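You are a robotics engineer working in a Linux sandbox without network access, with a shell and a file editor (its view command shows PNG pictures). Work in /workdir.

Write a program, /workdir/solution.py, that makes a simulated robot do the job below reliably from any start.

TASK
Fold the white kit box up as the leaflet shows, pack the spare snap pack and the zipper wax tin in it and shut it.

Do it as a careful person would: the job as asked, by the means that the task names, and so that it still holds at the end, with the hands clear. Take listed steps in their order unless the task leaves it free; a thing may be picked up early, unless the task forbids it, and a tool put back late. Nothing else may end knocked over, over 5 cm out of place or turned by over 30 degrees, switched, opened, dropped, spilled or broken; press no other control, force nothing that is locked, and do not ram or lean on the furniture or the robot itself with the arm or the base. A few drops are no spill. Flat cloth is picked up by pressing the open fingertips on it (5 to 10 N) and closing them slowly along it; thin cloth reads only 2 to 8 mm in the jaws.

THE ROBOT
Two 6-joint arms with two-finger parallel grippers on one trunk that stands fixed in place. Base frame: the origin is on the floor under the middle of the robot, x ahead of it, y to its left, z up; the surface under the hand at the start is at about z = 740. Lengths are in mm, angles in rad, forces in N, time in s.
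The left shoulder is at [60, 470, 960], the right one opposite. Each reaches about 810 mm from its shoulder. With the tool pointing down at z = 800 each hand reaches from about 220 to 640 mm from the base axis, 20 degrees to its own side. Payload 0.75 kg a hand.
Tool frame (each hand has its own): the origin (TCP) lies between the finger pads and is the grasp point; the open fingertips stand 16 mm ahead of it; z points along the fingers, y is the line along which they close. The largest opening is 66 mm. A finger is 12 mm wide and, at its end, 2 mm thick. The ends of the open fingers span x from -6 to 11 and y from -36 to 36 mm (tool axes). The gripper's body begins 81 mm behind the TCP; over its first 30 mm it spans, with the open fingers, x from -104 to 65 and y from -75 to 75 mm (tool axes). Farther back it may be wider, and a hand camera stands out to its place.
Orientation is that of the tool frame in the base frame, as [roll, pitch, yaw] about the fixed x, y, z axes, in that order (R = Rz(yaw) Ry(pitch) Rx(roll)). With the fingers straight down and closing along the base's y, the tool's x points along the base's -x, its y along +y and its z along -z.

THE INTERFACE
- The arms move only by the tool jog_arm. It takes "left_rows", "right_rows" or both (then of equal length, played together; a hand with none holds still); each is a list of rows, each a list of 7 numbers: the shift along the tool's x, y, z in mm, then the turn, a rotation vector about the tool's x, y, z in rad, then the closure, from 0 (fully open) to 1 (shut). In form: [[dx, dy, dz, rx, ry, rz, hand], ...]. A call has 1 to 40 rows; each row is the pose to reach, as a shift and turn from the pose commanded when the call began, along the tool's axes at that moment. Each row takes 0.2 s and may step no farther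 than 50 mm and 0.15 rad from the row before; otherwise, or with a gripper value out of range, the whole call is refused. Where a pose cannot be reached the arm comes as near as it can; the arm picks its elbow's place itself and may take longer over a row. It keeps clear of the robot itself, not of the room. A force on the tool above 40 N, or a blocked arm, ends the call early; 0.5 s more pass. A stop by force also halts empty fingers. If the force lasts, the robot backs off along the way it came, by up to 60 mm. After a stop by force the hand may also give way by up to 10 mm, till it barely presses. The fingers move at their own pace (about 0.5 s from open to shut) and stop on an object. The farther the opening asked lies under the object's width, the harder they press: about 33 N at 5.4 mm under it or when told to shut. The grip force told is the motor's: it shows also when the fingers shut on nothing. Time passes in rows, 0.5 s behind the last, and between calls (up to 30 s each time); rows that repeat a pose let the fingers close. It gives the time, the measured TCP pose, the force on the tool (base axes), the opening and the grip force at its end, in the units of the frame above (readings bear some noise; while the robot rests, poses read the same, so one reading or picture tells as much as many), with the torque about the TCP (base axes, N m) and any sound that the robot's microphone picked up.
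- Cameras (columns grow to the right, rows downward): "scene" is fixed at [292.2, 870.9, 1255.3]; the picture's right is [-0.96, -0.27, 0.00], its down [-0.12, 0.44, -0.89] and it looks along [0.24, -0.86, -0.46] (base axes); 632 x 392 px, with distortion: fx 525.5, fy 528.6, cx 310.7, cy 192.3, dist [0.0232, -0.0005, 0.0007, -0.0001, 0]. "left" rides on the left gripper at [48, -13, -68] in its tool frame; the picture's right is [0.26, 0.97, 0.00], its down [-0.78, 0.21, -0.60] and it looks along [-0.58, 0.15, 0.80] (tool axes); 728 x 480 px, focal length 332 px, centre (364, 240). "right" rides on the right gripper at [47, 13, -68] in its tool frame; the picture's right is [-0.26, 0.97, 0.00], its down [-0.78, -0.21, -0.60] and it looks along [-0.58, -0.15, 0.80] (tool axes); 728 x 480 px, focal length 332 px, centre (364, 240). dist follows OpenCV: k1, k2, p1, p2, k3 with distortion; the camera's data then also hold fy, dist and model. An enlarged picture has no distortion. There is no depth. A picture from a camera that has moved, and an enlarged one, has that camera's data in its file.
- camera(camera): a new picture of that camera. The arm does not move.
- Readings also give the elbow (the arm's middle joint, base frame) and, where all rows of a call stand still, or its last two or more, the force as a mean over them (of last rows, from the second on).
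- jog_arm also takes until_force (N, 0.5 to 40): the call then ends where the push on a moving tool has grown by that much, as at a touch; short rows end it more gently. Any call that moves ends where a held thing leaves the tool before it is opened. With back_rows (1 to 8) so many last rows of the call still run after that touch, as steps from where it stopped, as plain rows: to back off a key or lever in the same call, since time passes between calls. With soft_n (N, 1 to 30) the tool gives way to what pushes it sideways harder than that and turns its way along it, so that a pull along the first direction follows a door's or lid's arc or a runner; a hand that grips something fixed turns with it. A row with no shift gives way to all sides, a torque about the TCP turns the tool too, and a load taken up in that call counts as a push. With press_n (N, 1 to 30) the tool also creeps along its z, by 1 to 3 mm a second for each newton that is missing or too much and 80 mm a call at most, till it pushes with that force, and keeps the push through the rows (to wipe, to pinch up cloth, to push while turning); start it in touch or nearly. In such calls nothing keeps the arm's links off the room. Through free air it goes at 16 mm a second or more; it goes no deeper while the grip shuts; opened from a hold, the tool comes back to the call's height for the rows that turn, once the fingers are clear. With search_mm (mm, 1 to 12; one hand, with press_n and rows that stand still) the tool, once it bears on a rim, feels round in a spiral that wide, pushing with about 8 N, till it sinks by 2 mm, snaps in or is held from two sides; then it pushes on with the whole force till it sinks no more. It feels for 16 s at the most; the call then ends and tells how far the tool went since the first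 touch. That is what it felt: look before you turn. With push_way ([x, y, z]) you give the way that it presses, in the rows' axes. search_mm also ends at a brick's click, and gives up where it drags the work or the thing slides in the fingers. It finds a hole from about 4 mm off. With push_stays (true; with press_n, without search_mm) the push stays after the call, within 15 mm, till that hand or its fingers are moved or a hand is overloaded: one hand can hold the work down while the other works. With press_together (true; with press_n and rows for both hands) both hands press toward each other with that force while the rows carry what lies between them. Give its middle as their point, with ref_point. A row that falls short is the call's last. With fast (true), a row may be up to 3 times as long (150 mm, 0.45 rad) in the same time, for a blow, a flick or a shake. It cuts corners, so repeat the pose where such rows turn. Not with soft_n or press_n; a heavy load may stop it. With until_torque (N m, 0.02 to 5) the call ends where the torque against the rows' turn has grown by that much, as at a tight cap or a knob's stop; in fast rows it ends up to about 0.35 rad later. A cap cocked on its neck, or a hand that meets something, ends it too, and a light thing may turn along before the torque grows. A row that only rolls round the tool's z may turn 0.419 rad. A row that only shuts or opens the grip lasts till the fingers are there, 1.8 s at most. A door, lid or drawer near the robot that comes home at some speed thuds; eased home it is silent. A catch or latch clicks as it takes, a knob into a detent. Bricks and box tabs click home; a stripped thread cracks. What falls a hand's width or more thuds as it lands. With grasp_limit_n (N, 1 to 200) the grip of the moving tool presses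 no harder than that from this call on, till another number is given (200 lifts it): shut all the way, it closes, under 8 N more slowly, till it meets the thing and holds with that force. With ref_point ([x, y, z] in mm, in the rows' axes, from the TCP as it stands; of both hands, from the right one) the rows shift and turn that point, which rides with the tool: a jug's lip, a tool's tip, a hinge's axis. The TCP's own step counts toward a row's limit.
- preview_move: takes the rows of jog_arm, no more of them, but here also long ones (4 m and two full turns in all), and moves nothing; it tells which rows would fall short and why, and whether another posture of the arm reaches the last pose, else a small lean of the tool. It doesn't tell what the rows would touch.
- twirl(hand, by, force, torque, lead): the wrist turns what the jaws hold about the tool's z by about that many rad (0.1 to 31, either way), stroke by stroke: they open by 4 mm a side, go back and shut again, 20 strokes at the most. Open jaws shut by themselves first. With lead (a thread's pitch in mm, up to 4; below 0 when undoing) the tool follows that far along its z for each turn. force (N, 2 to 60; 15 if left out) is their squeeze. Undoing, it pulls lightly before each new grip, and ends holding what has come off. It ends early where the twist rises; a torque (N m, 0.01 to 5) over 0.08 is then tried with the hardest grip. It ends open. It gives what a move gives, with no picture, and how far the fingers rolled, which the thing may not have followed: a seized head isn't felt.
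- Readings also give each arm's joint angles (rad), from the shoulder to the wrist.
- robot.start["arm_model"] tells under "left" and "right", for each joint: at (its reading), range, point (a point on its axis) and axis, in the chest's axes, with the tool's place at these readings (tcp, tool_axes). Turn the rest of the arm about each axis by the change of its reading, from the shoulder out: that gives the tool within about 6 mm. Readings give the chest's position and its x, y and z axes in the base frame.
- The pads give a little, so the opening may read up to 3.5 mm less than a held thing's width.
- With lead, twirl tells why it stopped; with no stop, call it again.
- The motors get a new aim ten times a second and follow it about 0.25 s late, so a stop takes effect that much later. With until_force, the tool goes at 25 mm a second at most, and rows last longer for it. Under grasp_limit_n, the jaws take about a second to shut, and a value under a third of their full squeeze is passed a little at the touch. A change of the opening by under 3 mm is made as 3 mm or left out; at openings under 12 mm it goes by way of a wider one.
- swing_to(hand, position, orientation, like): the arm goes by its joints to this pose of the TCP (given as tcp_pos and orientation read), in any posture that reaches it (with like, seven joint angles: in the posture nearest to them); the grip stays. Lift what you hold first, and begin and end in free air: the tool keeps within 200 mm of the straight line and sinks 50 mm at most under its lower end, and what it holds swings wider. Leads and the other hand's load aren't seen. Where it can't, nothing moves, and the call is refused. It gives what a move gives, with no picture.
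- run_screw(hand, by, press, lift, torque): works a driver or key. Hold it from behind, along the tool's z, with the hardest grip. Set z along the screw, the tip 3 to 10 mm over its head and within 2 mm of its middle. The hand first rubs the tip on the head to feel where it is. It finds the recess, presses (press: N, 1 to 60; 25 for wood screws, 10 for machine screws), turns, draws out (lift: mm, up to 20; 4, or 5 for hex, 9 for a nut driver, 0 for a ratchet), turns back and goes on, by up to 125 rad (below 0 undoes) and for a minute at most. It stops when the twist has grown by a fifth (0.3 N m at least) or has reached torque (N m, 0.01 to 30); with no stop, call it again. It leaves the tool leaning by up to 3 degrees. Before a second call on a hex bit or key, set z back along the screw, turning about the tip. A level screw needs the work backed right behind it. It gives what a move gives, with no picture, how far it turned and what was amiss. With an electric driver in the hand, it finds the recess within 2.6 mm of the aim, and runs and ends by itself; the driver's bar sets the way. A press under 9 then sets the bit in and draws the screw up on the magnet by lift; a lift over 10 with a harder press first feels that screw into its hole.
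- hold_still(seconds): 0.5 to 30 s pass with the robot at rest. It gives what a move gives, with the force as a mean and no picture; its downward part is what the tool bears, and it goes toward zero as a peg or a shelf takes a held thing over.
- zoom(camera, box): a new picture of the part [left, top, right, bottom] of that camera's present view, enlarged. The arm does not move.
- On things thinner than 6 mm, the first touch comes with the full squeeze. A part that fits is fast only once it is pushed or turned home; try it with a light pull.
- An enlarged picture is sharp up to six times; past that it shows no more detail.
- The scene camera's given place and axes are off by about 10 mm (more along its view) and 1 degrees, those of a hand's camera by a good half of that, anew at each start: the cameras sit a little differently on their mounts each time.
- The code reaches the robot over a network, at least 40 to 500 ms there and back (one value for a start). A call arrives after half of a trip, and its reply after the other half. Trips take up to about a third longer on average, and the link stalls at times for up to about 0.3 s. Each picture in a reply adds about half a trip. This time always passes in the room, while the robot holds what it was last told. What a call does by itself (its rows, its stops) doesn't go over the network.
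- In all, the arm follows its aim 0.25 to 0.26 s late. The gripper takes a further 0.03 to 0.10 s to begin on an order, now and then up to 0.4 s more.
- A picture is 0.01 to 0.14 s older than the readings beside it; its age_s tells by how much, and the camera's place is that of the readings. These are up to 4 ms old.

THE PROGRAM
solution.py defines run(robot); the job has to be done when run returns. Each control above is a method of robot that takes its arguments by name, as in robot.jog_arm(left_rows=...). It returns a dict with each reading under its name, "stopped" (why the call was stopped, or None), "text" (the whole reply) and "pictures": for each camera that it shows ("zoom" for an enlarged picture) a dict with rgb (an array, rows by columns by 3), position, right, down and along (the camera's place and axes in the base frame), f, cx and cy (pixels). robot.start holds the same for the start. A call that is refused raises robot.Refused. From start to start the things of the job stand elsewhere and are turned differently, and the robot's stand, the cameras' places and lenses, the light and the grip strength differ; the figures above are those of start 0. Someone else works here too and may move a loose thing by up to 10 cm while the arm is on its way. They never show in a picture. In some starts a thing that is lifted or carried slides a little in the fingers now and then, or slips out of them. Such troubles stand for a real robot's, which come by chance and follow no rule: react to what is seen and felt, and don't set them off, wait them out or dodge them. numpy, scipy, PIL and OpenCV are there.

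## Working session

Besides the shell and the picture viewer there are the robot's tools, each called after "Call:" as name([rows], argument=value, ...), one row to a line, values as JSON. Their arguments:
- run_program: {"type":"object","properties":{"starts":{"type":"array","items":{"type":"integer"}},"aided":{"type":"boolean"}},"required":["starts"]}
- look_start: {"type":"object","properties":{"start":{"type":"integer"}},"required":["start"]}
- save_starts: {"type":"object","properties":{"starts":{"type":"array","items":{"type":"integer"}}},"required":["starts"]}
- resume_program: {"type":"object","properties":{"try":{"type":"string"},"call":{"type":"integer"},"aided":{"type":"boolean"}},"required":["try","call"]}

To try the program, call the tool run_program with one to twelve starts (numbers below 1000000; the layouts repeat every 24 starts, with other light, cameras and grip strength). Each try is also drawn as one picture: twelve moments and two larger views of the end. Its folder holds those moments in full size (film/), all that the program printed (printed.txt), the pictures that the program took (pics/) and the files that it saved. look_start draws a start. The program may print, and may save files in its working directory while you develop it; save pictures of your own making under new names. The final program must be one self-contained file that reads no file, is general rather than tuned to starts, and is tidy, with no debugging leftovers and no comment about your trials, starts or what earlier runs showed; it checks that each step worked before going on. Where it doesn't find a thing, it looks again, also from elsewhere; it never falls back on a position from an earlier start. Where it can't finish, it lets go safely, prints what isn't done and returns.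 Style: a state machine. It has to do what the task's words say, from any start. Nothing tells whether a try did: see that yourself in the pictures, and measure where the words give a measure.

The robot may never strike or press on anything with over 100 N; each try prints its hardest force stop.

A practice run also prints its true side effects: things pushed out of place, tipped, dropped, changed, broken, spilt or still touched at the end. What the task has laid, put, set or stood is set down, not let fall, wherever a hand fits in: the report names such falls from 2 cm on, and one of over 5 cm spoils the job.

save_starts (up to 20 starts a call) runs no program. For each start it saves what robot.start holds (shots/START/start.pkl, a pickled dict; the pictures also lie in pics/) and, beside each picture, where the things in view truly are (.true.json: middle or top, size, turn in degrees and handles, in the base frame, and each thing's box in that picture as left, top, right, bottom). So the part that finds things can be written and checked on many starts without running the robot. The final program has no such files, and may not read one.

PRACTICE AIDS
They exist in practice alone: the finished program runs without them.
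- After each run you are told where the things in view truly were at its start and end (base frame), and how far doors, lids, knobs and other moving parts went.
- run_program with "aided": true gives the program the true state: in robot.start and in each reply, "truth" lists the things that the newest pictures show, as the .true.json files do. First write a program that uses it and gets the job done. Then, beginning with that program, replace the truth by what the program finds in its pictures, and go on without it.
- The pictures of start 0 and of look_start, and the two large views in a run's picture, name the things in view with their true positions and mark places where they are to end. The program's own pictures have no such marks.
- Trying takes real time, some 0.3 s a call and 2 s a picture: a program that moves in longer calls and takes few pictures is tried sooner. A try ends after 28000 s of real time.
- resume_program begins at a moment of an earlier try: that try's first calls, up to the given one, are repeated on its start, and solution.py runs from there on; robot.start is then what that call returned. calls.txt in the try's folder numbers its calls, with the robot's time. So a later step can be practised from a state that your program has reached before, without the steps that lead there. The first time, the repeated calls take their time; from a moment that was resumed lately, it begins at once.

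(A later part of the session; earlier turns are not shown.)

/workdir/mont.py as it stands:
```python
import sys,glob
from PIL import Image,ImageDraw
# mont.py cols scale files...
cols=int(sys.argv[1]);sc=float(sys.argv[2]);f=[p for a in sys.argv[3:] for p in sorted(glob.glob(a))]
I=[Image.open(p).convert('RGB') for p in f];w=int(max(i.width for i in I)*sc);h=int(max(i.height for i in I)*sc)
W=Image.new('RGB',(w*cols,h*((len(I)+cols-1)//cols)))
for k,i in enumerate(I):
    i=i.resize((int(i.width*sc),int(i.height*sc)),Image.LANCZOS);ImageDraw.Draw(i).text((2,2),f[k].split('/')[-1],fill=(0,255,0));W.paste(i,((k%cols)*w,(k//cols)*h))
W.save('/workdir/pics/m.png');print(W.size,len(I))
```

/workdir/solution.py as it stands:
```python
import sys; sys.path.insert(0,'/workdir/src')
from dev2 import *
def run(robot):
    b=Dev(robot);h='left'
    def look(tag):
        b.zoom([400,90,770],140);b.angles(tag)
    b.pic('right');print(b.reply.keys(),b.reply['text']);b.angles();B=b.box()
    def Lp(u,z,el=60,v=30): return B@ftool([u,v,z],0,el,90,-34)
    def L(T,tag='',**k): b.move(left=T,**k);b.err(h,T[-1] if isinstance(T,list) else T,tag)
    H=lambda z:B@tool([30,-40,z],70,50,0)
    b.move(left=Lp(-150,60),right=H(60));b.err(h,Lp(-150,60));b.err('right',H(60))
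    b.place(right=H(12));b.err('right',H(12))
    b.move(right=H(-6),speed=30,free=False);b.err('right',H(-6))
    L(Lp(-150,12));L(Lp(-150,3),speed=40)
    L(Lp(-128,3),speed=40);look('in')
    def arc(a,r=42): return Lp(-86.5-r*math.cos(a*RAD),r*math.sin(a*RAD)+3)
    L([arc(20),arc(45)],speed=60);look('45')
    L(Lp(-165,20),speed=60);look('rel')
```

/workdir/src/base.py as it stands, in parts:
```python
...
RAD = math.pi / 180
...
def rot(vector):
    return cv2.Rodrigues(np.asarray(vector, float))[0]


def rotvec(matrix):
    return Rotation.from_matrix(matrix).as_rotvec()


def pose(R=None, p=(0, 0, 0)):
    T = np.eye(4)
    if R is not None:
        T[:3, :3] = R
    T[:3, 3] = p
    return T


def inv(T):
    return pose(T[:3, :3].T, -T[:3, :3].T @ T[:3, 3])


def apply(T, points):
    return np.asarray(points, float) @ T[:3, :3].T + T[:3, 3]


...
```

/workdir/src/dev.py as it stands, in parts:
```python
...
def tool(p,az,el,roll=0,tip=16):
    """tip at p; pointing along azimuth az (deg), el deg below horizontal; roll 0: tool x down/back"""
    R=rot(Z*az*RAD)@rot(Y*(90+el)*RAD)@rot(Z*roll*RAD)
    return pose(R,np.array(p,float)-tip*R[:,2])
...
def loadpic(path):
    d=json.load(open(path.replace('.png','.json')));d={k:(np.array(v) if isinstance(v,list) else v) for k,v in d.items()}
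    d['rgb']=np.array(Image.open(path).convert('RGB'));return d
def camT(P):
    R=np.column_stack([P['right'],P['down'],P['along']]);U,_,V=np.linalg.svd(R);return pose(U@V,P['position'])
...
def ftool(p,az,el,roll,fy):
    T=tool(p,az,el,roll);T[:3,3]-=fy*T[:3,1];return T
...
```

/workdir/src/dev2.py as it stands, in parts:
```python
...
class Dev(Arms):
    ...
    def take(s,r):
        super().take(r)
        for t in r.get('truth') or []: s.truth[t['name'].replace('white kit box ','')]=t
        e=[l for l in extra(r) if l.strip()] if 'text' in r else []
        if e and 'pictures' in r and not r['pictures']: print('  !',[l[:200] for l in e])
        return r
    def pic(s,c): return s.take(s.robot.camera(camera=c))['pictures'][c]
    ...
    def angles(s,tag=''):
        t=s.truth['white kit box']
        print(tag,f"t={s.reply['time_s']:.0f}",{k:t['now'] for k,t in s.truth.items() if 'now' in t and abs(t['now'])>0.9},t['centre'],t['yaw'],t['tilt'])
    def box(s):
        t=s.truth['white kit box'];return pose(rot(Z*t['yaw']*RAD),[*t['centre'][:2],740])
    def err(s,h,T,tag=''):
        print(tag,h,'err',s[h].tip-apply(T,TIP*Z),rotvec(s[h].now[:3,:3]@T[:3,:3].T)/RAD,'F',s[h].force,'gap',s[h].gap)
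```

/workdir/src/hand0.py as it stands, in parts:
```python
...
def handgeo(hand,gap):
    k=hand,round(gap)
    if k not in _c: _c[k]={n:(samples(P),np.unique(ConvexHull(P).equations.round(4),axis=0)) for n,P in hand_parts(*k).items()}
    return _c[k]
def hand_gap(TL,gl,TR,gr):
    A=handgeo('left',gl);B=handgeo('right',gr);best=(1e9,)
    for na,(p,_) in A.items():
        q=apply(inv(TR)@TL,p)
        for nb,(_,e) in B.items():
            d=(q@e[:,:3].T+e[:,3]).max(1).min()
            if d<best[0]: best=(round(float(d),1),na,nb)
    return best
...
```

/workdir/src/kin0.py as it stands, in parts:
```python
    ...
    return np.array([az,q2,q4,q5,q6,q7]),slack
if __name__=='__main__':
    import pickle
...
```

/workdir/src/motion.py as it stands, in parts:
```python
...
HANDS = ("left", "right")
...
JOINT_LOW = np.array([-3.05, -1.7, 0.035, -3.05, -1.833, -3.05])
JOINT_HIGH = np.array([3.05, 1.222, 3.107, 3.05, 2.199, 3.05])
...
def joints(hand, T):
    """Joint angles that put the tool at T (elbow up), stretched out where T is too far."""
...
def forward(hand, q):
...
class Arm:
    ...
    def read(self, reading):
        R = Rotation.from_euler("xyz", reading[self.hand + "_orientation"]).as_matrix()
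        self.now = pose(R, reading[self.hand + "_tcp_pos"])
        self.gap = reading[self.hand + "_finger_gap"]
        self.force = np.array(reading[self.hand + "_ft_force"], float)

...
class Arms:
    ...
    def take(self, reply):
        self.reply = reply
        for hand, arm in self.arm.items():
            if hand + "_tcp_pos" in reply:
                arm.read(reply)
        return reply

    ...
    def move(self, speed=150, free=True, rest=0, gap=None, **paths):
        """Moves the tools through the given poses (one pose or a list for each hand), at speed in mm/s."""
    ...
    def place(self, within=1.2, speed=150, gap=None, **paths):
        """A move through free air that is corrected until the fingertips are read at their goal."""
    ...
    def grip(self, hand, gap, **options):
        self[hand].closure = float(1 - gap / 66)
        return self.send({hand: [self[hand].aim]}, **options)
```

```bash
cd /workdir; python - <<'E'
s=open('src/dev2.py').read()
s=s.replace("s.reply['time_s']","s.t").replace("        super().take(r)\n","        super().take(r)\n        s.t=r.get('time_s',getattr(s,'t',0))\n").replace("if e and 'pictures' in r and not r['pictures']: print","if e and 'time_s' in r and len(r.get('pictures') or [])<2: print")
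open('src/dev2.py','w').write(s)
E
sed -i "s/print(b.reply.keys(),b.reply\['text'\]);//" solution.py
cat > mock.py <<'E'
"""kinematic dry run: python mock.py [start] [x y yaw]"""
import sys,pickle,json,glob,runpy,copy; sys.path.insert(0,'/workdir/src')
from motion import *
from hand0 import hand_gap,handgeo
class Refused(Exception):pass
class Fake:
    Refused=Refused
    def __init__(s,n,box=None):
        d=pickle.load(open(f'/workdir/shots/{n}/start.pkl','rb'));s.pics={c:d[c] for c in('scene','left','right')}
        s.truth=json.load(open(glob.glob(f'/workdir/shots/{n}/pics/*scene*.true.json')[0]))['things']
        if box: s.truth[0]['centre'][:2]=box[:2];s.truth[0]['yaw']=box[2]
        s.T={h:pose(Rotation.from_euler('xyz',d[h+'_orientation']).as_matrix(),d[h+'_tcp_pos']) for h in HANDS};s.gap={h:66. for h in HANDS};s.t=0;s.n=0
        s.start=dict(s.rep(),pictures=s.pics)
    def rep(s):
        r=dict(time_s=s.t,stopped=None,text='',truth=s.truth,pictures={})
        for h in HANDS:
            r.update({h+'_tcp_pos':s.T[h][:3,3].tolist(),h+'_orientation':Rotation.from_matrix(s.T[h][:3,:3]).as_euler('xyz').tolist(),h+'_finger_gap':s.gap[h],h+'_ft_force':[0,0,0],h+'_finger_force':0})
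        return r
    def jog_arm(s,left_rows=None,right_rows=None,**k):
        rows={h:r for h,r in zip(HANDS,(left_rows,right_rows)) if r};T0=dict(s.T);s.n+=1;warn={}
        N=len(next(iter(rows.values())));assert 1<=N<=40
        for i in range(N):
            for h,r in rows.items():
                T=T0[h]@pose(rot(r[i][3:6]),r[i][:3]);D=inv(s.T[h])@T;assert 0<=r[i][6]<=1
                assert np.linalg.norm(D[:3,3])<=50*(3 if k.get('fast') else 1) and np.linalg.norm(rotvec(D[:3,:3]))<=.15*(3 if k.get('fast') else 1)
                s.T[h]=T;s.gap[h]=66*(1-r[i][6]);q=joints(h,T)
                if (q<JOINT_LOW).any() or (q>JOINT_HIGH).any() or np.abs(forward(h,q)-T).max()>.5: warn[h+' limit']=q.round(2).tolist()
                if q[4]<.15: warn[h+' singular']=q.round(2).tolist()
                for n,(p,_) in handgeo(h,s.gap[h]).items():
                    w=apply(T,p)
                    if n[0]!='f' and w[:,2].min()<745: warn[h+' table '+n]=w[:,2].min().round()
            if np.linalg.norm(s.T['left'][:3,3]-s.T['right'][:3,3])<300:
                g=hand_gap(s.T['left'],s.gap['left'],s.T['right'],s.gap['right'])
                if g[0]<12 and g<warn.get('hands',(99,)): warn['hands']=g
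        s.t+=N*.2+.5
        if warn: print('WARN call',s.n,warn)
        return s.rep()
    def hold_still(s,seconds): s.t+=seconds;return s.rep()
    def camera(s,camera): return dict(stopped=None,text='taken',truth=s.truth,pictures={camera:s.pics[camera]})
    def zoom(s,camera,box): return dict(stopped=None,text='taken',truth=s.truth,pictures={'zoom':s.pics[camera]})
a=sys.argv[1:]
import builtins;P=builtins.print
builtins.print=lambda *x,**k:P(*x,**k) if str(x[0]).startswith(('WARN','#')) else None
F=Fake(int(a[0]) if a else 20,[float(v) for v in a[1:]] or None);runpy.run_path('/workdir/solution.py')['run'](F);P('ok',F.n,'calls',round(F.t),'s')
E
python mock.py 20 470 92 2
```

```text
(no output)
```

```bash
cd /workdir; cat mock.py | tail -3; python mock.py 20 470 92 2; echo rc $?
```

```text
import builtins;P=builtins.print
builtins.print=lambda *x,**k:P(*x,**k) if str(x[0]).startswith(('WARN','#')) else None
F=Fake(int(a[0]) if a else 20,[float(v) for v in a[1:]] or None);runpy.run_path('/workdir/solution.py')['run'](F);P('ok',F.n,'calls',round(F.t),'s')
rc 1
```

```bash
cd /workdir; sed -i "s/if str(x\[0\]).startswith(('WARN','#')) else None/if 'file' in k or (x and str(x[0]).startswith(('WARN','#'))) else None/" mock.py; python mock.py 20 470 92 2; echo rc $?
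```

```text
rc 1Traceback (most recent call last):
  File "/workdir/mock.py", line 44, in <module>
    F=Fake(int(a[0]) if a else 20,[float(v) for v in a[1:]] or None);runpy.run_path('/workdir/solution.py')['run'](F);P('ok',F.n,'calls',round(F.t),'s')
  File "/workdir/mock.py", line 9, in __init__
    d=pickle.load(open(f'/workdir/shots/{n}/start.pkl','rb'));s.pics={c:d[c] for c in('scene','left','right')}
                                                                        ~^^^
KeyError: 'scene'
```

```bash
cd /workdir; python - <<'E'
import pickle
d=pickle.load(open('shots/20/start.pkl','rb'));print(d.keys());print({k:(v.keys() if isinstance(v,dict) else '') for k,v in d.items() if isinstance(v,dict)})
E
sed -i "s/s.pics={c:d\[c\] for c in('scene','left','right')}/s.pics=d['pictures']/" mock.py;  python mock.py 20 470 92 2
```

```text
dict_keys(['stopped', 'text', 'time_s', 'left_tcp_pos', 'left_orientation', 'left_ft_force', 'left_torque', 'left_finger_gap', 'left_finger_force', 'left_joint angles', 'left_elbow', 'right_tcp_pos', 'right_orientation', 'right_ft_force', 'right_torque', 'right_finger_gap', 'right_finger_force', 'right_joint angles', 'right_elbow', 'chest position', 'chest axes', 'pictures', 'arm_model'])
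{'pictures': dict_keys(['scene', 'right', 'left']), 'arm_model': dict_keys(['left', 'right'])}
ok 11 calls 13 s
```

Call:
resume_program(try="016_start20", call=54, aided=true)

```text
start 20: the program ran to its end; ended at 55 s after 14 calls; force stops 0; side effects: wj kit box is still touched; picture: runs/021_start20/film.png
truly, at the start (base frame, mm): white kit box middle [463.0, 6.0, 741.0], turned 1.0 degrees; spare snap pack middle [494.0, -266.0, 749.0], turned 61.0 degrees; white kit box inside top [463.0, 8.0, 743.0], turned 1.0 degrees; zipper wax tin middle [401.0, -258.0, 749.0], turned 152.0 degrees; white kit box left back ear middle [347.0, 97.0, 741.0], turned to 0.0 degrees (shut 90.0, open 0.0); white kit box left side middle [349.0, 4.0, 741.0], turned to 0.0 degrees (shut 90.0, open 0.0); white kit box left lid wing middle [357.0, 190.0, 741.0], turned to 0.0 degrees (shut 90.0, open 0.0); white kit box back wall middle [461.0, 100.0, 741.0], turned to -0.0 degrees (shut 90.0, open 0.0); white kit box lid middle [460.0, 189.0, 741.0], turned to 0.0 degrees (shut 90.0, open 0.0); white kit box left front ear middle [351.0, -89.0, 741.0], turned to -0.0 degrees (shut 90.0, open 0.0); white kit box inner wall middle [466.0, -150.0, 741.0], turned to -0.0 degrees (shut 90.0, open 0.0); white kit box front wall middle [465.0, -88.0, 741.0], turned to -0.0 degrees (shut 90.0, open 0.0); white kit box lid flap middle [458.0, 274.0, 741.0], turned to 0.0 degrees (shut 90.0, open 0.0); white kit box wall top middle [465.0, -119.0, 741.0], turned to -0.0 degrees (shut 90.0, open 0.0); white kit box right back ear middle [575.0, 100.0, 741.0], turned to 0.0 degrees (shut 90.0, open 0.0); white kit box right lid wing middle [562.0, 194.0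, 741.0], turned to 0.0 degrees (shut 90.0, open 0.0)
truly, at the end (base frame, mm): white kit box middle [477.0, 97.0, 741.0], turned 1.0 degrees; spare snap pack middle [494.0, -266.0, 749.0], turned 61.0 degrees; white kit box inside top [477.0, 99.0, 743.0], turned 1.0 degrees; zipper wax tin middle [401.0, -258.0, 749.0], turned 152.0 degrees; white kit box front wall middle [479.0, 3.0, 742.0], turned to 0.0 degrees (shut 90.0, open 0.0); white kit box left side middle [364.0, 95.0, 749.0], turned to 15.2 degrees (shut 90.0, open 0.0); white kit box wall top middle [479.0, -28.0, 742.0], turned to -0.0 degrees (shut 90.0, open 0.0); white kit box left back ear middle [362.0, 188.0, 749.0], turned to -0.1 degrees (shut 90.0, open 0.0); white kit box right front ear middle [593.0, 7.0, 742.0], turned to 0.0 degrees (shut 90.0, open 0.0); white kit box right side middle [591.0, 99.0, 742.0], turned to 0.9 degrees (shut 90.0, open 0.0); white kit box inner wall middle [480.0, -58.0, 742.0], turned to 0.0 degrees (shut 90.0, open 0.0); white kit box left front ear middle [366.0, 3.0, 749.0], turned to -0.1 degrees (shut 90.0, open 0.0); white kit box back wall middle [475.0, 191.0, 742.0], turned to 0.0 degrees (shut 90.0, open 0.0); white kit box right back ear middle [589.0, 192.0, 742.0], turned to 0.0 degrees (shut 90.0, open 0.0); white kit box left lid wing middle [371.0, 281.0, 742.0], turned to 0.0 degrees (shut 90.0, open 0.0); white kit box lid middle [473.0, 280.0, 742.0], turned to 0.0 degrees (shut 90.0, open 0.0)
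truly, parts that move: white kit box left back ear turns from 90 (shut) to 0 (open) degrees: 0 at the start, -0.1 to 0 on the way, -0.1 at the end; white kit box left side turns from 90 (shut) to 0 (open) degrees: 0 at the start, 0 to 38.9 on the way, 15.2 at the end; white kit box left lid wing turns from 90 (shut) to 0 (open) degrees: 0 at the start, 0 to 0 on the way, 0 at the end; white kit box back wall turns from 90 (shut) to 0 (open) degrees: -0 at the start, -0 to -0 on the way, 0 at the end; white kit box lid turns from 90 (shut) to 0 (open) degrees: 0 at the start, 0 to 0 on the way, 0 at the end; white kit box left front ear turns from 90 (shut) to 0 (open) degrees: -0 at the start, -0.1 to -0 on the way, -0.1 at the end; white kit box inner wall turns from 90 (shut) to 0 (open) degrees: -0 at the start, -0 to -0 on the way, 0 at the end; white kit box front wall turns from 90 (shut) to 0 (open) degrees: -0 at the start, -0 to -0 on the way, 0 at the end
 t=41 {'left side': 8.4} [470.0, 92.0, 742.0] 2.0 0
 left err [ 3.9 -4.9 15.2] [-1.7 -0.7 -0.2] F [ 0.9 -1.8  3. ] gap 66.0
 right err [ 2.4 -2.1 18.5] [ 0.3 -1.6 -0.1] F [-7.7 -6.9  1.8] gap 0.0
 right err [0.1 0.3 0.7] [-0.2  0.2 -0.1] F [ 9.4  7.6 -5.5] gap 0.0
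 right err [ 3.9  4.2 13.1] [ 1.1 -0.9 -0.1] F [-8.1 -8.  10.2] gap 0.0
 left err [-1.   1.8  1.5] [ 0.1  0.1 -0.1] F [-0.2 -0.6  1.5] gap 66.0
 left err [ 0.6 -1.4  0.2] [-0.1 -0.2  0.1] F [-2.8  5.9  4.2] gap 66.0
 left err [-2.3 -0.4 -1.7] [-0.   0.1 -0.2] F [-6.8  7.   4.1] gap 66.0
in t=51 {'left side': 9.2} [475.0, 97.0, 741.0] 2.0 0
 left err [-0.3  2.6 -4.7] [ 0.6  0.7 -0.1] F [-3.8  2.9 -6. ] gap 66.0
45 t=53 {'left side': 38.9} [477.0, 97.0, 742.0] 1.0 0
 left err [ 3.4 -4.1  4.5] [-0.8 -0.8  0.2] F [ 3.  -6.4 -3.9] gap 66.0
rel t=55 {'left side': 15.2} [477.0, 97.0, 741.0] 1.0 0
```

```bash
cd /workdir; tail -3 runs/021_start20/calls.txt; cat > solution.py <<'E'
import sys; sys.path.insert(0,'/workdir/src')
from dev2 import *
def run(robot):
    b=Dev(robot);h='left'
    def look(tag):
        b.zoom([400,90,770],140);b.angles(tag)
    b.pic('right');b.angles();B=b.box()
    def Lp(u,z,el=60,v=40): return B@ftool([u,v,z],-20,el,90,-34)
    def L(T,tag='',**k): b.move(left=T,**k)
    def arc(a,r=42): return Lp(-86.5-r*math.cos(a*RAD)-2*math.sin(a*RAD),r*math.sin(a*RAD)+2-2*math.cos(a*RAD))
    L(Lp(-150,12));L(Lp(-150,5),speed=40);L(Lp(-128,5),speed=40)
    last=10
    for a,back in[(70,20),(95,35),(125,50),(150,60),(175,70)]:
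        L([arc(k) for k in np.linspace(last,a,6)],speed=80);look(f'{a}')
        L([arc(k) for k in np.linspace(a,back,6)],speed=80);look('rel');last=back
    b.take(robot.hold_still(seconds=20));look('20s')
E
python mock.py 20 477 97 1
```

```text
66 53.1 s zoom
67 54.9 s jog_arm
68 55.0 s zoom
ok 13 calls 44 s
```

Call:
resume_program(try="021_start20", call=68, aided=true)

```text
start 20: the program ran to its end; ended at 103 s after 27 calls; force stops 0; side effects: wj kit box is still touched; picture: runs/022_start20/film.png
truly, at the start (base frame, mm): white kit box middle [463.0, 6.0, 741.0], turned 1.0 degrees; spare snap pack middle [494.0, -266.0, 749.0], turned 61.0 degrees; white kit box inside top [463.0, 8.0, 743.0], turned 1.0 degrees; zipper wax tin middle [401.0, -258.0, 749.0], turned 152.0 degrees; white kit box left back ear middle [347.0, 97.0, 741.0], turned to 0.0 degrees (shut 90.0, open 0.0); white kit box left side middle [349.0, 4.0, 741.0], turned to 0.0 degrees (shut 90.0, open 0.0); white kit box left lid wing middle [357.0, 190.0, 741.0], turned to 0.0 degrees (shut 90.0, open 0.0); white kit box back wall middle [461.0, 100.0, 741.0], turned to -0.0 degrees (shut 90.0, open 0.0); white kit box lid middle [460.0, 189.0, 741.0], turned to 0.0 degrees (shut 90.0, open 0.0); white kit box left front ear middle [351.0, -89.0, 741.0], turned to -0.0 degrees (shut 90.0, open 0.0); white kit box inner wall middle [466.0, -150.0, 741.0], turned to -0.0 degrees (shut 90.0, open 0.0); white kit box front wall middle [465.0, -88.0, 741.0], turned to -0.0 degrees (shut 90.0, open 0.0); white kit box lid flap middle [458.0, 274.0, 741.0], turned to 0.0 degrees (shut 90.0, open 0.0); white kit box wall top middle [465.0, -119.0,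 741.0], turned to -0.0 degrees (shut 90.0, open 0.0); white kit box right back ear middle [575.0, 100.0, 741.0], turned to 0.0 degrees (shut 90.0, open 0.0); white kit box right lid wing middle [562.0, 194.0, 741.0], turned to 0.0 degrees (shut 90.0, open 0.0)
truly, at the end (base frame, mm): white kit box middle [490.0, 95.0, 741.0], turned -3.0 degrees; spare snap pack middle [494.0, -266.0, 749.0], turned 61.0 degrees; white kit box inside top [490.0, 97.0, 743.0], turned -3.0 degrees; zipper wax tin middle [401.0, -258.0, 749.0], turned 152.0 degrees; white kit box left side middle [399.0, 101.0, 769.0], turned to 78.9 degrees (shut 90.0, open 0.0); white kit box front wall middle [485.0, 1.0, 742.0], turned to 0.4 degrees (shut 90.0, open 0.0); white kit box left back ear middle [394.0, 192.0, 767.0], turned to -20.4 degrees (shut 90.0, open 0.0); white kit box wall top middle [483.0, -30.0, 742.0], turned to -0.0 degrees (shut 90.0, open 0.0); white kit box right front ear middle [599.0, -4.0, 742.0], turned to 1.1 degrees (shut 90.0, open 0.0); white kit box right side middle [604.0, 89.0, 742.0], turned to 0.9 degrees (shut 90.0, open 0.0); white kit box inner wall middle [481.0, -60.0, 742.0], turned to -0.0 degrees (shut 90.0, open 0.0); white kit box left front ear middle [383.0, 11.0, 767.0], turned to -20.4 degrees (shut 90.0, open 0.0); white kit box back wall middle [496.0, 189.0, 742.0], turned to 0.1 degrees (shut 90.0, open 0.0); white kit box left lid wing middle [399.0, 287.0, 742.0], turned to 0.0 degrees (shut 90.0, open 0.0); white kit box right back ear middle [610.0, 181.0, 742.0], turned to 0.0 degrees (shut 90.0, open 0.0); white kit box lid middle [501.0, 278.0, 742.0], turned to -0.1 degrees (shut 90.0, open 0.0)
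truly, parts that move: white kit box left back ear turns from 90 (shut) to 0 (open) degrees: 0 at the start, -24 to 0 on the way, -20.4 at the end; white kit box left side turns from 90 (shut) to 0 (open) degrees: 0 at the start, 0 to 146.4 on the way, 78.9 at the end; white kit box left lid wing turns from 90 (shut) to 0 (open) degrees: 0 at the start, 0 to 0 on the way, 0 at the end; white kit box back wall turns from 90 (shut) to 0 (open) degrees: -0 at the start, -0.9 to 0.1 on the way, 0.1 at the end; white kit box lid turns from 90 (shut) to 0 (open) degrees: 0 at the start, -0.1 to 0.1 on the way, -0.1 at the end; white kit box left front ear turns from 90 (shut) to 0 (open) degrees: -0 at the start, -24 to -0 on the way, -20.4 at the end; white kit box inner wall turns from 90 (shut) to 0 (open) degrees: -0 at the start, -0 to -0 on the way, -0 at the end; white kit box front wall turns from 90 (shut) to 0 (open) degrees: -0 at the start, -0 to 1.9 on the way, 0.4 at the end
  ! ['3.96 times; it has an f, cx and cy of its own']
 t=55 {'left side': 15.2} [477.0, 97.0, 741.0] 1.0 0
70 t=62 {'front wall': 1.9, 'left side': 62.2, 'right front ear': 1.7, 'left front ear': -1.1} [480.0, 99.0, 744.0] -1.0 2
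rel t=64 {'left side': 34.8, 'right front ear': 1.3} [480.0, 98.0, 741.0] 0.0 0
95 t=66 {'left side': 80.2, 'right front ear': 1.2} [485.0, 97.0, 742.0] -3.0 0
rel t=68 {'left side': 39.4, 'right front ear': 1.2} [485.0, 97.0, 741.0] -3.0 0
125 t=70 {'left side': 112.3, 'right front ear': 1.2} [485.0, 97.0, 741.0] -3.0 0
rel t=73 {'left side': 56.4, 'right front ear': 1.2} [485.0, 98.0, 741.0] -3.0 0
150 t=75 {'left side': 135.6, 'left back ear': -1.6, 'right front ear': 1.2, 'left front ear': -1.8} [485.0, 98.0, 741.0] -3.0 0
rel t=77 {'left side': 69.6, 'right front ear': 1.2} [485.0, 98.0, 741.0] -3.0 0
175 t=80 {'left side': 146.4, 'left back ear': -24.0, 'right front ear': 1.1, 'left front ear': -24.0} [490.0, 95.0, 741.0] -3.0 0
rel t=82 {'left side': 78.9, 'left back ear': -20.4, 'right front ear': 1.1, 'left front ear': -20.5} [490.0, 95.0, 741.0] -3.0 0
20s t=103 {'left side': 78.9, 'left back ear': -20.4, 'right front ear': 1.1, 'left front ear': -20.4} [490.0, 95.0, 741.0] -3.0 0
```

```bash
cd /workdir; sed -n 68,95p runs/022_start20/calls.txt | tr '\n' ';'
cat > solution.py <<'E'
import sys; sys.path.insert(0,'/workdir/src')
from dev2 import *
def run(robot):
    b=Dev(robot);h='left'
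    def look(tag):
        b.zoom([440,90,790],200);b.angles(tag)
    b.pic('right');b.angles();B=b.box();B0=pose(rot(Z*RAD),[477,97,740])
    def Lp(u,z,el=60,v=40): return B0@ftool([u,v,z],-20,el,90,-34)
    def L(T,tag='',**k): b.move(left=T,**k)
    def arc(a,r=42): return Lp(-86.5-r*math.cos(a*RAD)-2*math.sin(a*RAD),r*math.sin(a*RAD)+2-2*math.cos(a*RAD))
    b.take(robot.hold_still(seconds=25));look('held')
    L([arc(k) for k in np.linspace(150,55,6)],speed=80);look('rel')
    for i in range(3):
        L([arc(k) for k in np.linspace(55,150,6)],speed=200)
        if i==2: look('again')
        L([arc(k) for k in np.linspace(150,55,6)],speed=200)
    look('rel')
    a=70*RAD
    def G(r,dz=0,el=70): return B@tool([-86.5-r*math.cos(a),0,1.4+r*math.sin(a)+dz],0,el,90)
    T=b['right'].now.copy();T[2,3]+=80;b.move(right=T);b.move(right=tool([400,-200,880],45,70,0))
    L(G(90));b.place(left=G(30));b.grip(h,0);look('pinch');b.err(h,G(30))
    L(G(30,25),speed=60);look('up25')
    L(G(30,70),speed=60);look('up70')
    L(G(30,70,55),speed=60);look('tilt')
    L(G(30,10,70),speed=60);L(G(30,0,70),speed=60);b.grip(h,66);L(G(90));look('end')
E
python mock.py 20 485 98 -3
```

```text
68 55.0 s zoom;69 55.2 s camera;70 57.0 s jog_arm;71 58.6 s jog_arm;72 59.9 s jog_arm;73 61.8 s jog_arm;74 61.9 s camera;75 62.1 s zoom;76 64.2 s jog_arm;77 64.4 s zoom;78 66.3 s jog_arm;79 66.5 s zoom;80 68.4 s jog_arm;81 68.5 s zoom;82 70.5 s jog_arm;83 70.6 s zoom;84 72.6 s jog_arm;85 72.7 s zoom;86 74.6 s jog_arm;87 74.8 s zoom;88 76.7 s jog_arm;89 76.9 s zoom;90 79.8 s jog_arm;91 79.9 s zoom;92 82.3 s jog_arm;93 82.4 s zoom;94 103.1 s hold_still;95 103.3 s zoom;ok 22 calls 56 s
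```

Call:
resume_program(try="022_start20", call=87, aided=true)

```text
start 20: the program ran to its end; ended at 134 s after 32 calls; force stops 0; side effects: none; picture: runs/023_start20/film.png
truly, at the start (base frame, mm): white kit box middle [463.0, 6.0, 741.0], turned 1.0 degrees; spare snap pack middle [494.0, -266.0, 749.0], turned 61.0 degrees; white kit box inside top [463.0, 8.0, 743.0], turned 1.0 degrees; zipper wax tin middle [401.0, -258.0, 749.0], turned 152.0 degrees; white kit box left back ear middle [347.0, 97.0, 741.0], turned to 0.0 degrees (shut 90.0, open 0.0); white kit box left side middle [349.0, 4.0, 741.0], turned to 0.0 degrees (shut 90.0, open 0.0); white kit box left lid wing middle [357.0, 190.0, 741.0], turned to 0.0 degrees (shut 90.0, open 0.0); white kit box back wall middle [461.0, 100.0, 741.0], turned to -0.0 degrees (shut 90.0, open 0.0); white kit box lid middle [460.0, 189.0, 741.0], turned to 0.0 degrees (shut 90.0, open 0.0); white kit box left front ear middle [351.0, -89.0, 741.0], turned to -0.0 degrees (shut 90.0, open 0.0); white kit box inner wall middle [466.0, -150.0, 741.0], turned to -0.0 degrees (shut 90.0, open 0.0); white kit box front wall middle [465.0, -88.0, 741.0], turned to -0.0 degrees (shut 90.0, open 0.0); white kit box lid flap middle [458.0, 274.0, 741.0], turned to 0.0 degrees (shut 90.0, open 0.0); white kit box wall top middle [465.0, -119.0, 741.0], turned to -0.0 degrees (shut 90.0, open 0.0); white kit box right back ear middle [575.0, 100.0, 741.0], turned to 0.0 degrees (shut 90.0, open 0.0); white kit box right lid wing middle [562.0, 194.0, 741.0], turned to 0.0 degrees (shut 90.0, open 0.0)
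truly, at the end (base frame, mm): white kit box middle [484.0, 102.0, 742.0], turned 1.0 degrees; spare snap pack middle [494.0, -266.0, 749.0], turned 61.0 degrees; white kit box inside top [484.0, 104.0, 743.0], turned 1.0 degrees; zipper wax tin middle [401.0, -258.0, 749.0], turned 152.0 degrees; white kit box left side middle [388.0, 101.0, 768.0], turned to 71.4 degrees (shut 90.0, open 0.0); white kit box left back ear middle [387.0, 194.0, 768.0], turned to -0.6 degrees (shut 90.0, open 0.0); white kit box left front ear middle [389.0, 9.0, 767.0], turned to -0.6 degrees (shut 90.0, open 0.0); white kit box back wall middle [483.0, 196.0, 742.0], turned to -0.1 degrees (shut 90.0, open 0.0); white kit box front wall middle [485.0, 8.0, 742.0], turned to 0.2 degrees (shut 90.0, open 0.0); white kit box wall top middle [485.0, -23.0, 742.0], turned to -0.0 degrees (shut 90.0, open 0.0); white kit box left lid wing middle [379.0, 287.0, 742.0], turned to 0.0 degrees (shut 90.0, open 0.0); white kit box inner wall middle [485.0, -53.0, 742.0], turned to -0.0 degrees (shut 90.0, open 0.0); white kit box lid middle [482.0, 285.0, 741.0], turned to 0.1 degrees (shut 90.0, open 0.0); white kit box right side middle [598.0, 103.0, 742.0], turned to 0.9 degrees (shut 90.0, open 0.0); white kit box right back ear middle [597.0, 196.0, 743.0], turned to 1.1 degrees (shut 90.0, open 0.0); white kit box right front ear middle [598.0, 11.0, 742.0], turned to 1.1 degrees (shut 90.0, open 0.0)
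truly, parts that move: white kit box left back ear turns from 90 (shut) to 0 (open) degrees: 0 at the start, -8.8 to 0 on the way, -0.6 at the end; white kit box left side turns from 90 (shut) to 0 (open) degrees: 0 at the start, 0 to 139 on the way, 71.4 at the end; white kit box left lid wing turns from 90 (shut) to 0 (open) degrees: 0 at the start, 0 to 0 on the way, 0 at the end; white kit box back wall turns from 90 (shut) to 0 (open) degrees: -0 at the start, -0.9 to 1.2 on the way, -0.1 at the end; white kit box lid turns from 90 (shut) to 0 (open) degrees: 0 at the start, 0 to 0.2 on the way, 0.1 at the end; white kit box left front ear turns from 90 (shut) to 0 (open) degrees: -0 at the start, -8.8 to -0 on the way, -0.6 at the end; white kit box inner wall turns from 90 (shut) to 0 (open) degrees: -0 at the start, -0 to -0 on the way, -0 at the end; white kit box front wall turns from 90 (shut) to 0 (open) degrees: -0 at the start, -0 to 1.9 on the way, 0.2 at the end
  ! ['3.96 times; it has an f, cx and cy of its own']
 t=75 {'left side': 135.8, 'left back ear': -2.3, 'left front ear': -2.4, 'right front ear': 1.2} [485.0, 98.0, 741.0] -3.0 0
held t=101 {'left side': 139.0, 'left back ear': -8.8, 'left front ear': -8.8, 'right front ear': 1.2} [486.0, 98.0, 741.0] -3.0 0
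rel t=103 {'left side': 82.7, 'right front ear': 1.2} [486.0, 97.0, 741.0] -3.0 0
again t=113 {'left side': 137.5, 'left back ear': -4.6, 'left front ear': -4.6, 'right front ear': 1.2} [486.0, 98.0, 741.0] -3.0 0
rel t=115 {'left side': 82.7, 'right front ear': 1.2} [486.0, 98.0, 741.0] -3.0 0
pinch t=124 {'left side': 71.4, 'right front ear': 1.2} [483.0, 101.0, 742.0] 0.0 1
 left err [1.  0.8 0.6] [ 0.1 -0.4 -0.1] F [ 4.7 -7.6  0.8] gap 2.0
up25 t=125 {'left side': 65.4, 'right front ear': 1.2} [482.0, 103.0, 757.0] 0.0 6
up70 t=127 {'left side': 54.2, 'right front ear': 1.2} [478.0, 101.0, 787.0] -1.0 18
tilt t=128 {'left side': 46.2, 'right front ear': 1.2} [486.0, 105.0, 795.0] 1.0 12
end t=134 {'left side': 71.4, 'right front ear': 1.1, 'right back ear': 1.1} [484.0, 102.0, 742.0] 1.0 0
```

```bash
cd /workdir; python mont.py 3 0.7 'runs/023_start20/pics/*_zoom.png'
```

```text
(1326, 1088) 10
```

View /workdir/pics/m.png

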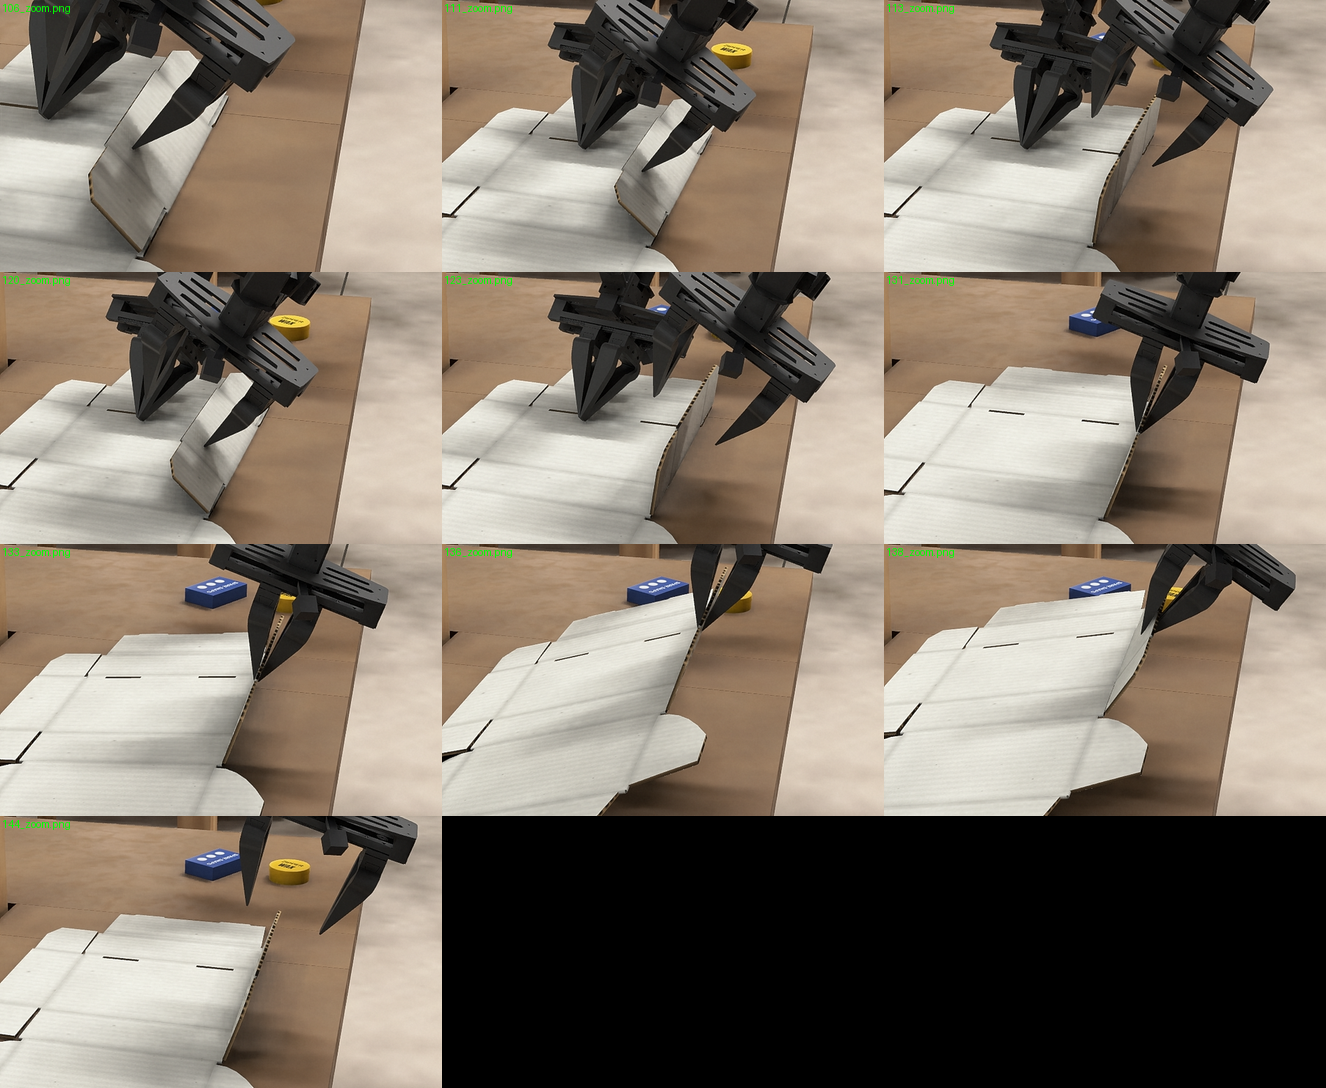

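```bash
cd /workdir
cat > solution.py <<'E'
import sys; sys.path.insert(0,'/workdir/src')
from dev2 import *
def run(robot):
    b=Dev(robot);h='left'
    def look(tag):
        b.pic('right');b.angles(tag)
    B0=pose(rot(Z*RAD),[477,97,740])
    def Lp(u,z,el=60,v=40): return B0@ftool([u,v,z],-20,el,90,-34)
    def L(T,tag='',**k): b.move(left=T,**k)
    def arc(a,r=42): return Lp(-86.5-r*math.cos(a*RAD)-2*math.sin(a*RAD),r*math.sin(a*RAD)+2-2*math.cos(a*RAD))
    for t in [0,3,6,12,25,50,90]:
        L([arc(k) for k in np.linspace(45,125,5)],speed=150)
        w=time.time()
        for k in range(3):
            if t-30*k>0: b.take(robot.hold_still(seconds=min(30,t-30*k)))
        w=time.time()-w
        look(f'held {t} ({w:.0f}s real)')
        L([arc(k) for k in np.linspace(125,45,5)],speed=150);look('rel')
    b.take(robot.hold_still(seconds=30));look('free 30')
    b.take(robot.hold_still(seconds=30));look('free 60')
E
python mock.py 20 485 98 -3
```

```text
ok 14 calls 270 s
```

Call:
resume_program(try="022_start20", call=81, aided=true)

```text
start 20: the program ran to its end; ended at 349 s after 41 calls; force stops 0; side effects: wj kit box is still touched; picture: runs/024_start20/film.png
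truly, at the start (base frame, mm): white kit box middle [463.0, 6.0, 741.0], turned 1.0 degrees; spare snap pack middle [494.0, -266.0, 749.0], turned 61.0 degrees; white kit box inside top [463.0, 8.0, 743.0], turned 1.0 degrees; zipper wax tin middle [401.0, -258.0, 749.0], turned 152.0 degrees; white kit box left back ear middle [347.0, 97.0, 741.0], turned to 0.0 degrees (shut 90.0, open 0.0); white kit box left side middle [349.0, 4.0, 741.0], turned to 0.0 degrees (shut 90.0, open 0.0); white kit box left lid wing middle [357.0, 190.0, 741.0], turned to 0.0 degrees (shut 90.0, open 0.0); white kit box back wall middle [461.0, 100.0, 741.0], turned to -0.0 degrees (shut 90.0, open 0.0); white kit box lid middle [460.0, 189.0, 741.0], turned to 0.0 degrees (shut 90.0, open 0.0); white kit box left front ear middle [351.0, -89.0, 741.0], turned to -0.0 degrees (shut 90.0, open 0.0); white kit box inner wall middle [466.0, -150.0, 741.0], turned to -0.0 degrees (shut 90.0, open 0.0); white kit box front wall middle [465.0, -88.0, 741.0], turned to -0.0 degrees (shut 90.0, open 0.0); white kit box lid flap middle [458.0, 274.0, 741.0], turned to 0.0 degrees (shut 90.0, open 0.0); white kit box wall top middle [465.0, -119.0, 741.0], turned to -0.0 degrees (shut 90.0, open 0.0); white kit box right back ear middle [575.0, 100.0, 741.0], turned to 0.0 degrees (shut 90.0, open 0.0); white kit box right lid wing middle [562.0, 194.0, 741.0], turned to 0.0 degrees (shut 90.0, open 0.0)
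truly, at the end (base frame, mm): white kit box middle [487.0, 98.0, 741.0], turned -5.0 degrees; spare snap pack middle [494.0, -266.0, 749.0], turned 61.0 degrees; white kit box inside top [488.0, 100.0, 743.0], turned -5.0 degrees; zipper wax tin middle [401.0, -258.0, 749.0], turned 152.0 degrees; white kit box left side middle [390.0, 106.0, 767.0], turned to 67.2 degrees (shut 90.0, open 0.0); white kit box front wall middle [480.0, 4.0, 742.0], turned to 0.5 degrees (shut 90.0, open 0.0); white kit box left back ear middle [398.0, 198.0, 767.0], turned to -0.1 degrees (shut 90.0, open 0.0); white kit box wall top middle [477.0, -26.0, 742.0], turned to -0.0 degrees (shut 90.0, open 0.0); white kit box right front ear middle [594.0, -3.0, 742.0], turned to 1.1 degrees (shut 90.0, open 0.0); white kit box right side middle [601.0, 89.0, 742.0], turned to 0.9 degrees (shut 90.0, open 0.0); white kit box inner wall middle [475.0, -57.0, 742.0], turned to -0.0 degrees (shut 90.0, open 0.0); white kit box left front ear middle [383.0, 14.0, 767.0], turned to -0.9 degrees (shut 90.0, open 0.0); white kit box back wall middle [495.0, 192.0, 741.0], turned to -0.0 degrees (shut 90.0, open 0.0); white kit box right back ear middle [608.0, 182.0, 742.0], turned to 0.0 degrees (shut 90.0, open 0.0); white kit box left lid wing middle [400.0, 292.0, 742.0], turned to 0.0 degrees (shut 90.0, open 0.0); white kit box lid middle [502.0, 281.0, 741.0], turned to -0.0 degrees (shut 90.0, open 0.0)
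truly, parts that move: white kit box left back ear turns from 90 (shut) to 0 (open) degrees: 0 at the start, -0.1 to 0 on the way, -0.1 at the end; white kit box left side turns from 90 (shut) to 0 (open) degrees: 0 at the start, 0 to 114.5 on the way, 67.2 at the end; white kit box left lid wing turns from 90 (shut) to 0 (open) degrees: 0 at the start, 0 to 0 on the way, 0 at the end; white kit box back wall turns from 90 (shut) to 0 (open) degrees: -0 at the start, -0.9 to -0 on the way, -0 at the end; white kit box lid turns from 90 (shut) to 0 (open) degrees: 0 at the start, 0 to 0.1 on the way, -0 at the end; white kit box left front ear turns from 90 (shut) to 0 (open) degrees: -0 at the start, -1.1 to -0 on the way, -0.9 at the end; white kit box inner wall turns from 90 (shut) to 0 (open) degrees: -0 at the start, -0 to -0 on the way, -0 at the end; white kit box front wall turns from 90 (shut) to 0 (open) degrees: -0 at the start, -0 to 1.9 on the way, 0.5 at the end
  ! ['3.96 times; it has an f, cx and cy of its own']
held 0 (0s real) t=70 {'left side': 109.0, 'right front ear': 1.2} [486.0, 97.0, 741.0] -3.0 0
rel t=72 {'left side': 54.6, 'right front ear': 1.2} [487.0, 98.0, 741.0] -4.0 0
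held 3 (6s real) t=78 {'left side': 107.7, 'right front ear': 1.2} [487.0, 98.0, 741.0] -4.0 0
rel t=80 {'left side': 60.1, 'right front ear': 1.2} [487.0, 98.0, 741.0] -4.0 0
held 6 (10s real) t=88 {'left side': 112.7, 'right front ear': 1.2} [487.0, 98.0, 741.0] -4.0 0
rel t=90 {'left side': 65.5, 'right front ear': 1.2} [487.0, 98.0, 741.0] -4.0 0
held 12 (19s real) t=105 {'left side': 110.1, 'right front ear': 1.2} [487.0, 98.0, 741.0] -4.0 0
rel t=107 {'left side': 65.5, 'right front ear': 1.2} [487.0, 98.0, 741.0] -4.0 0
held 25 (38s real) t=134 {'left side': 114.5, 'right front ear': 1.2} [487.0, 98.0, 741.0] -4.0 0
rel t=136 {'left side': 67.2, 'right front ear': 1.2} [487.0, 98.0, 741.0] -4.0 0
held 50 (76s real) t=189 {'left side': 108.7, 'right front ear': 1.2} [487.0, 98.0, 741.0] -4.0 0
rel t=191 {'left side': 67.2, 'right front ear': 1.2} [487.0, 98.0, 741.0] -4.0 0
held 90 (141s real) t=285 {'left side': 111.1, 'right front ear': 1.1} [488.0, 98.0, 741.0] -5.0 0
rel t=287 {'left side': 67.2, 'right front ear': 1.1} [488.0, 98.0, 741.0] -5.0 0
free 30 t=318 {'left side': 67.2, 'right front ear': 1.1} [487.0, 98.0, 741.0] -5.0 0
free 60 t=349 {'left side': 67.2, 'right front ear': 1.1} [487.0, 98.0, 741.0] -5.0 0
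```

```bash
cd /workdir
ls -la --time-style=full-iso runs/018_start20 runs/018_start3 | grep -E "log.pkl|solution|calls"; cat > top.py <<'E'
import sys,glob; sys.path.insert(0,'src')
from dev import *
def ortho(P,x0,x1,y0,y1,res,z=740):
    xs=np.arange(x1,x0,-res);ys=np.arange(y1,y0,-res);G=np.stack([*np.meshgrid(xs,ys,indexing='ij'),np.full((len(xs),len(ys)),z)],-1)
    q=apply(inv(camT(P)),G);x=q[...,0]/q[...,2];y=q[...,1]/q[...,2];r2=x*x+y*y;d=P.get('dist')
    k=1+d[0]*r2+d[1]*r2*r2 if d is not None else 1
    u=P['cx']+P['f']*x*k;v=P['cy']+P.get('fy',P['f'])*y*k;u[q[...,2]<1]=-9
    return cv2.remap(P['rgb'],u.astype('f4'),v.astype('f4'),cv2.INTER_LINEAR)
if __name__=='__main__':
  T=[]
  for s in range(24):
    P=loadpic(f'shots/{s}/pics/000_scene.png');im=ortho(P,100,800,-450,500,3)
    for x in range(200,800,100): cv2.line(im,(0,int((800-x)/3)),(400,int((800-x)/3)),(0,255,255) if x in(300,600) else (0,120,120),1)
    cv2.line(im,(int(500/3),0),(int(500/3),300),(0,255,255),1);cv2.putText(im,str(s),(3,14),0,.5,(0,255,0),2);T.append(im)
  Image.fromarray(np.vstack([np.hstack(T[i:i+5] if i<20 else T[i:]+[T[0]*0]) for i in range(0,24,5)])).save('pics/m.png')
E
python top.py
```

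```text
-rw-r--r--  1 agent agent    1514 1970-01-01 00:00:00.000000000 +0000 calls.txt
-rw-r--r--  1 agent agent  443260 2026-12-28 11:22:37.232442747 +0000 log.pkl
-rw-r--r--  1 agent agent     975 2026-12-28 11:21:08.904145848 +0000 solution.py
-rw-r--r--  1 agent agent    1519 1970-01-01 00:00:00.000000000 +0000 calls.txt
-rw-r--r--  1 agent agent  444281 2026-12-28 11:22:44.811682971 +0000 log.pkl
-rw-r--r--  1 agent agent     975 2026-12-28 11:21:08.515849679 +0000 solution.py
```

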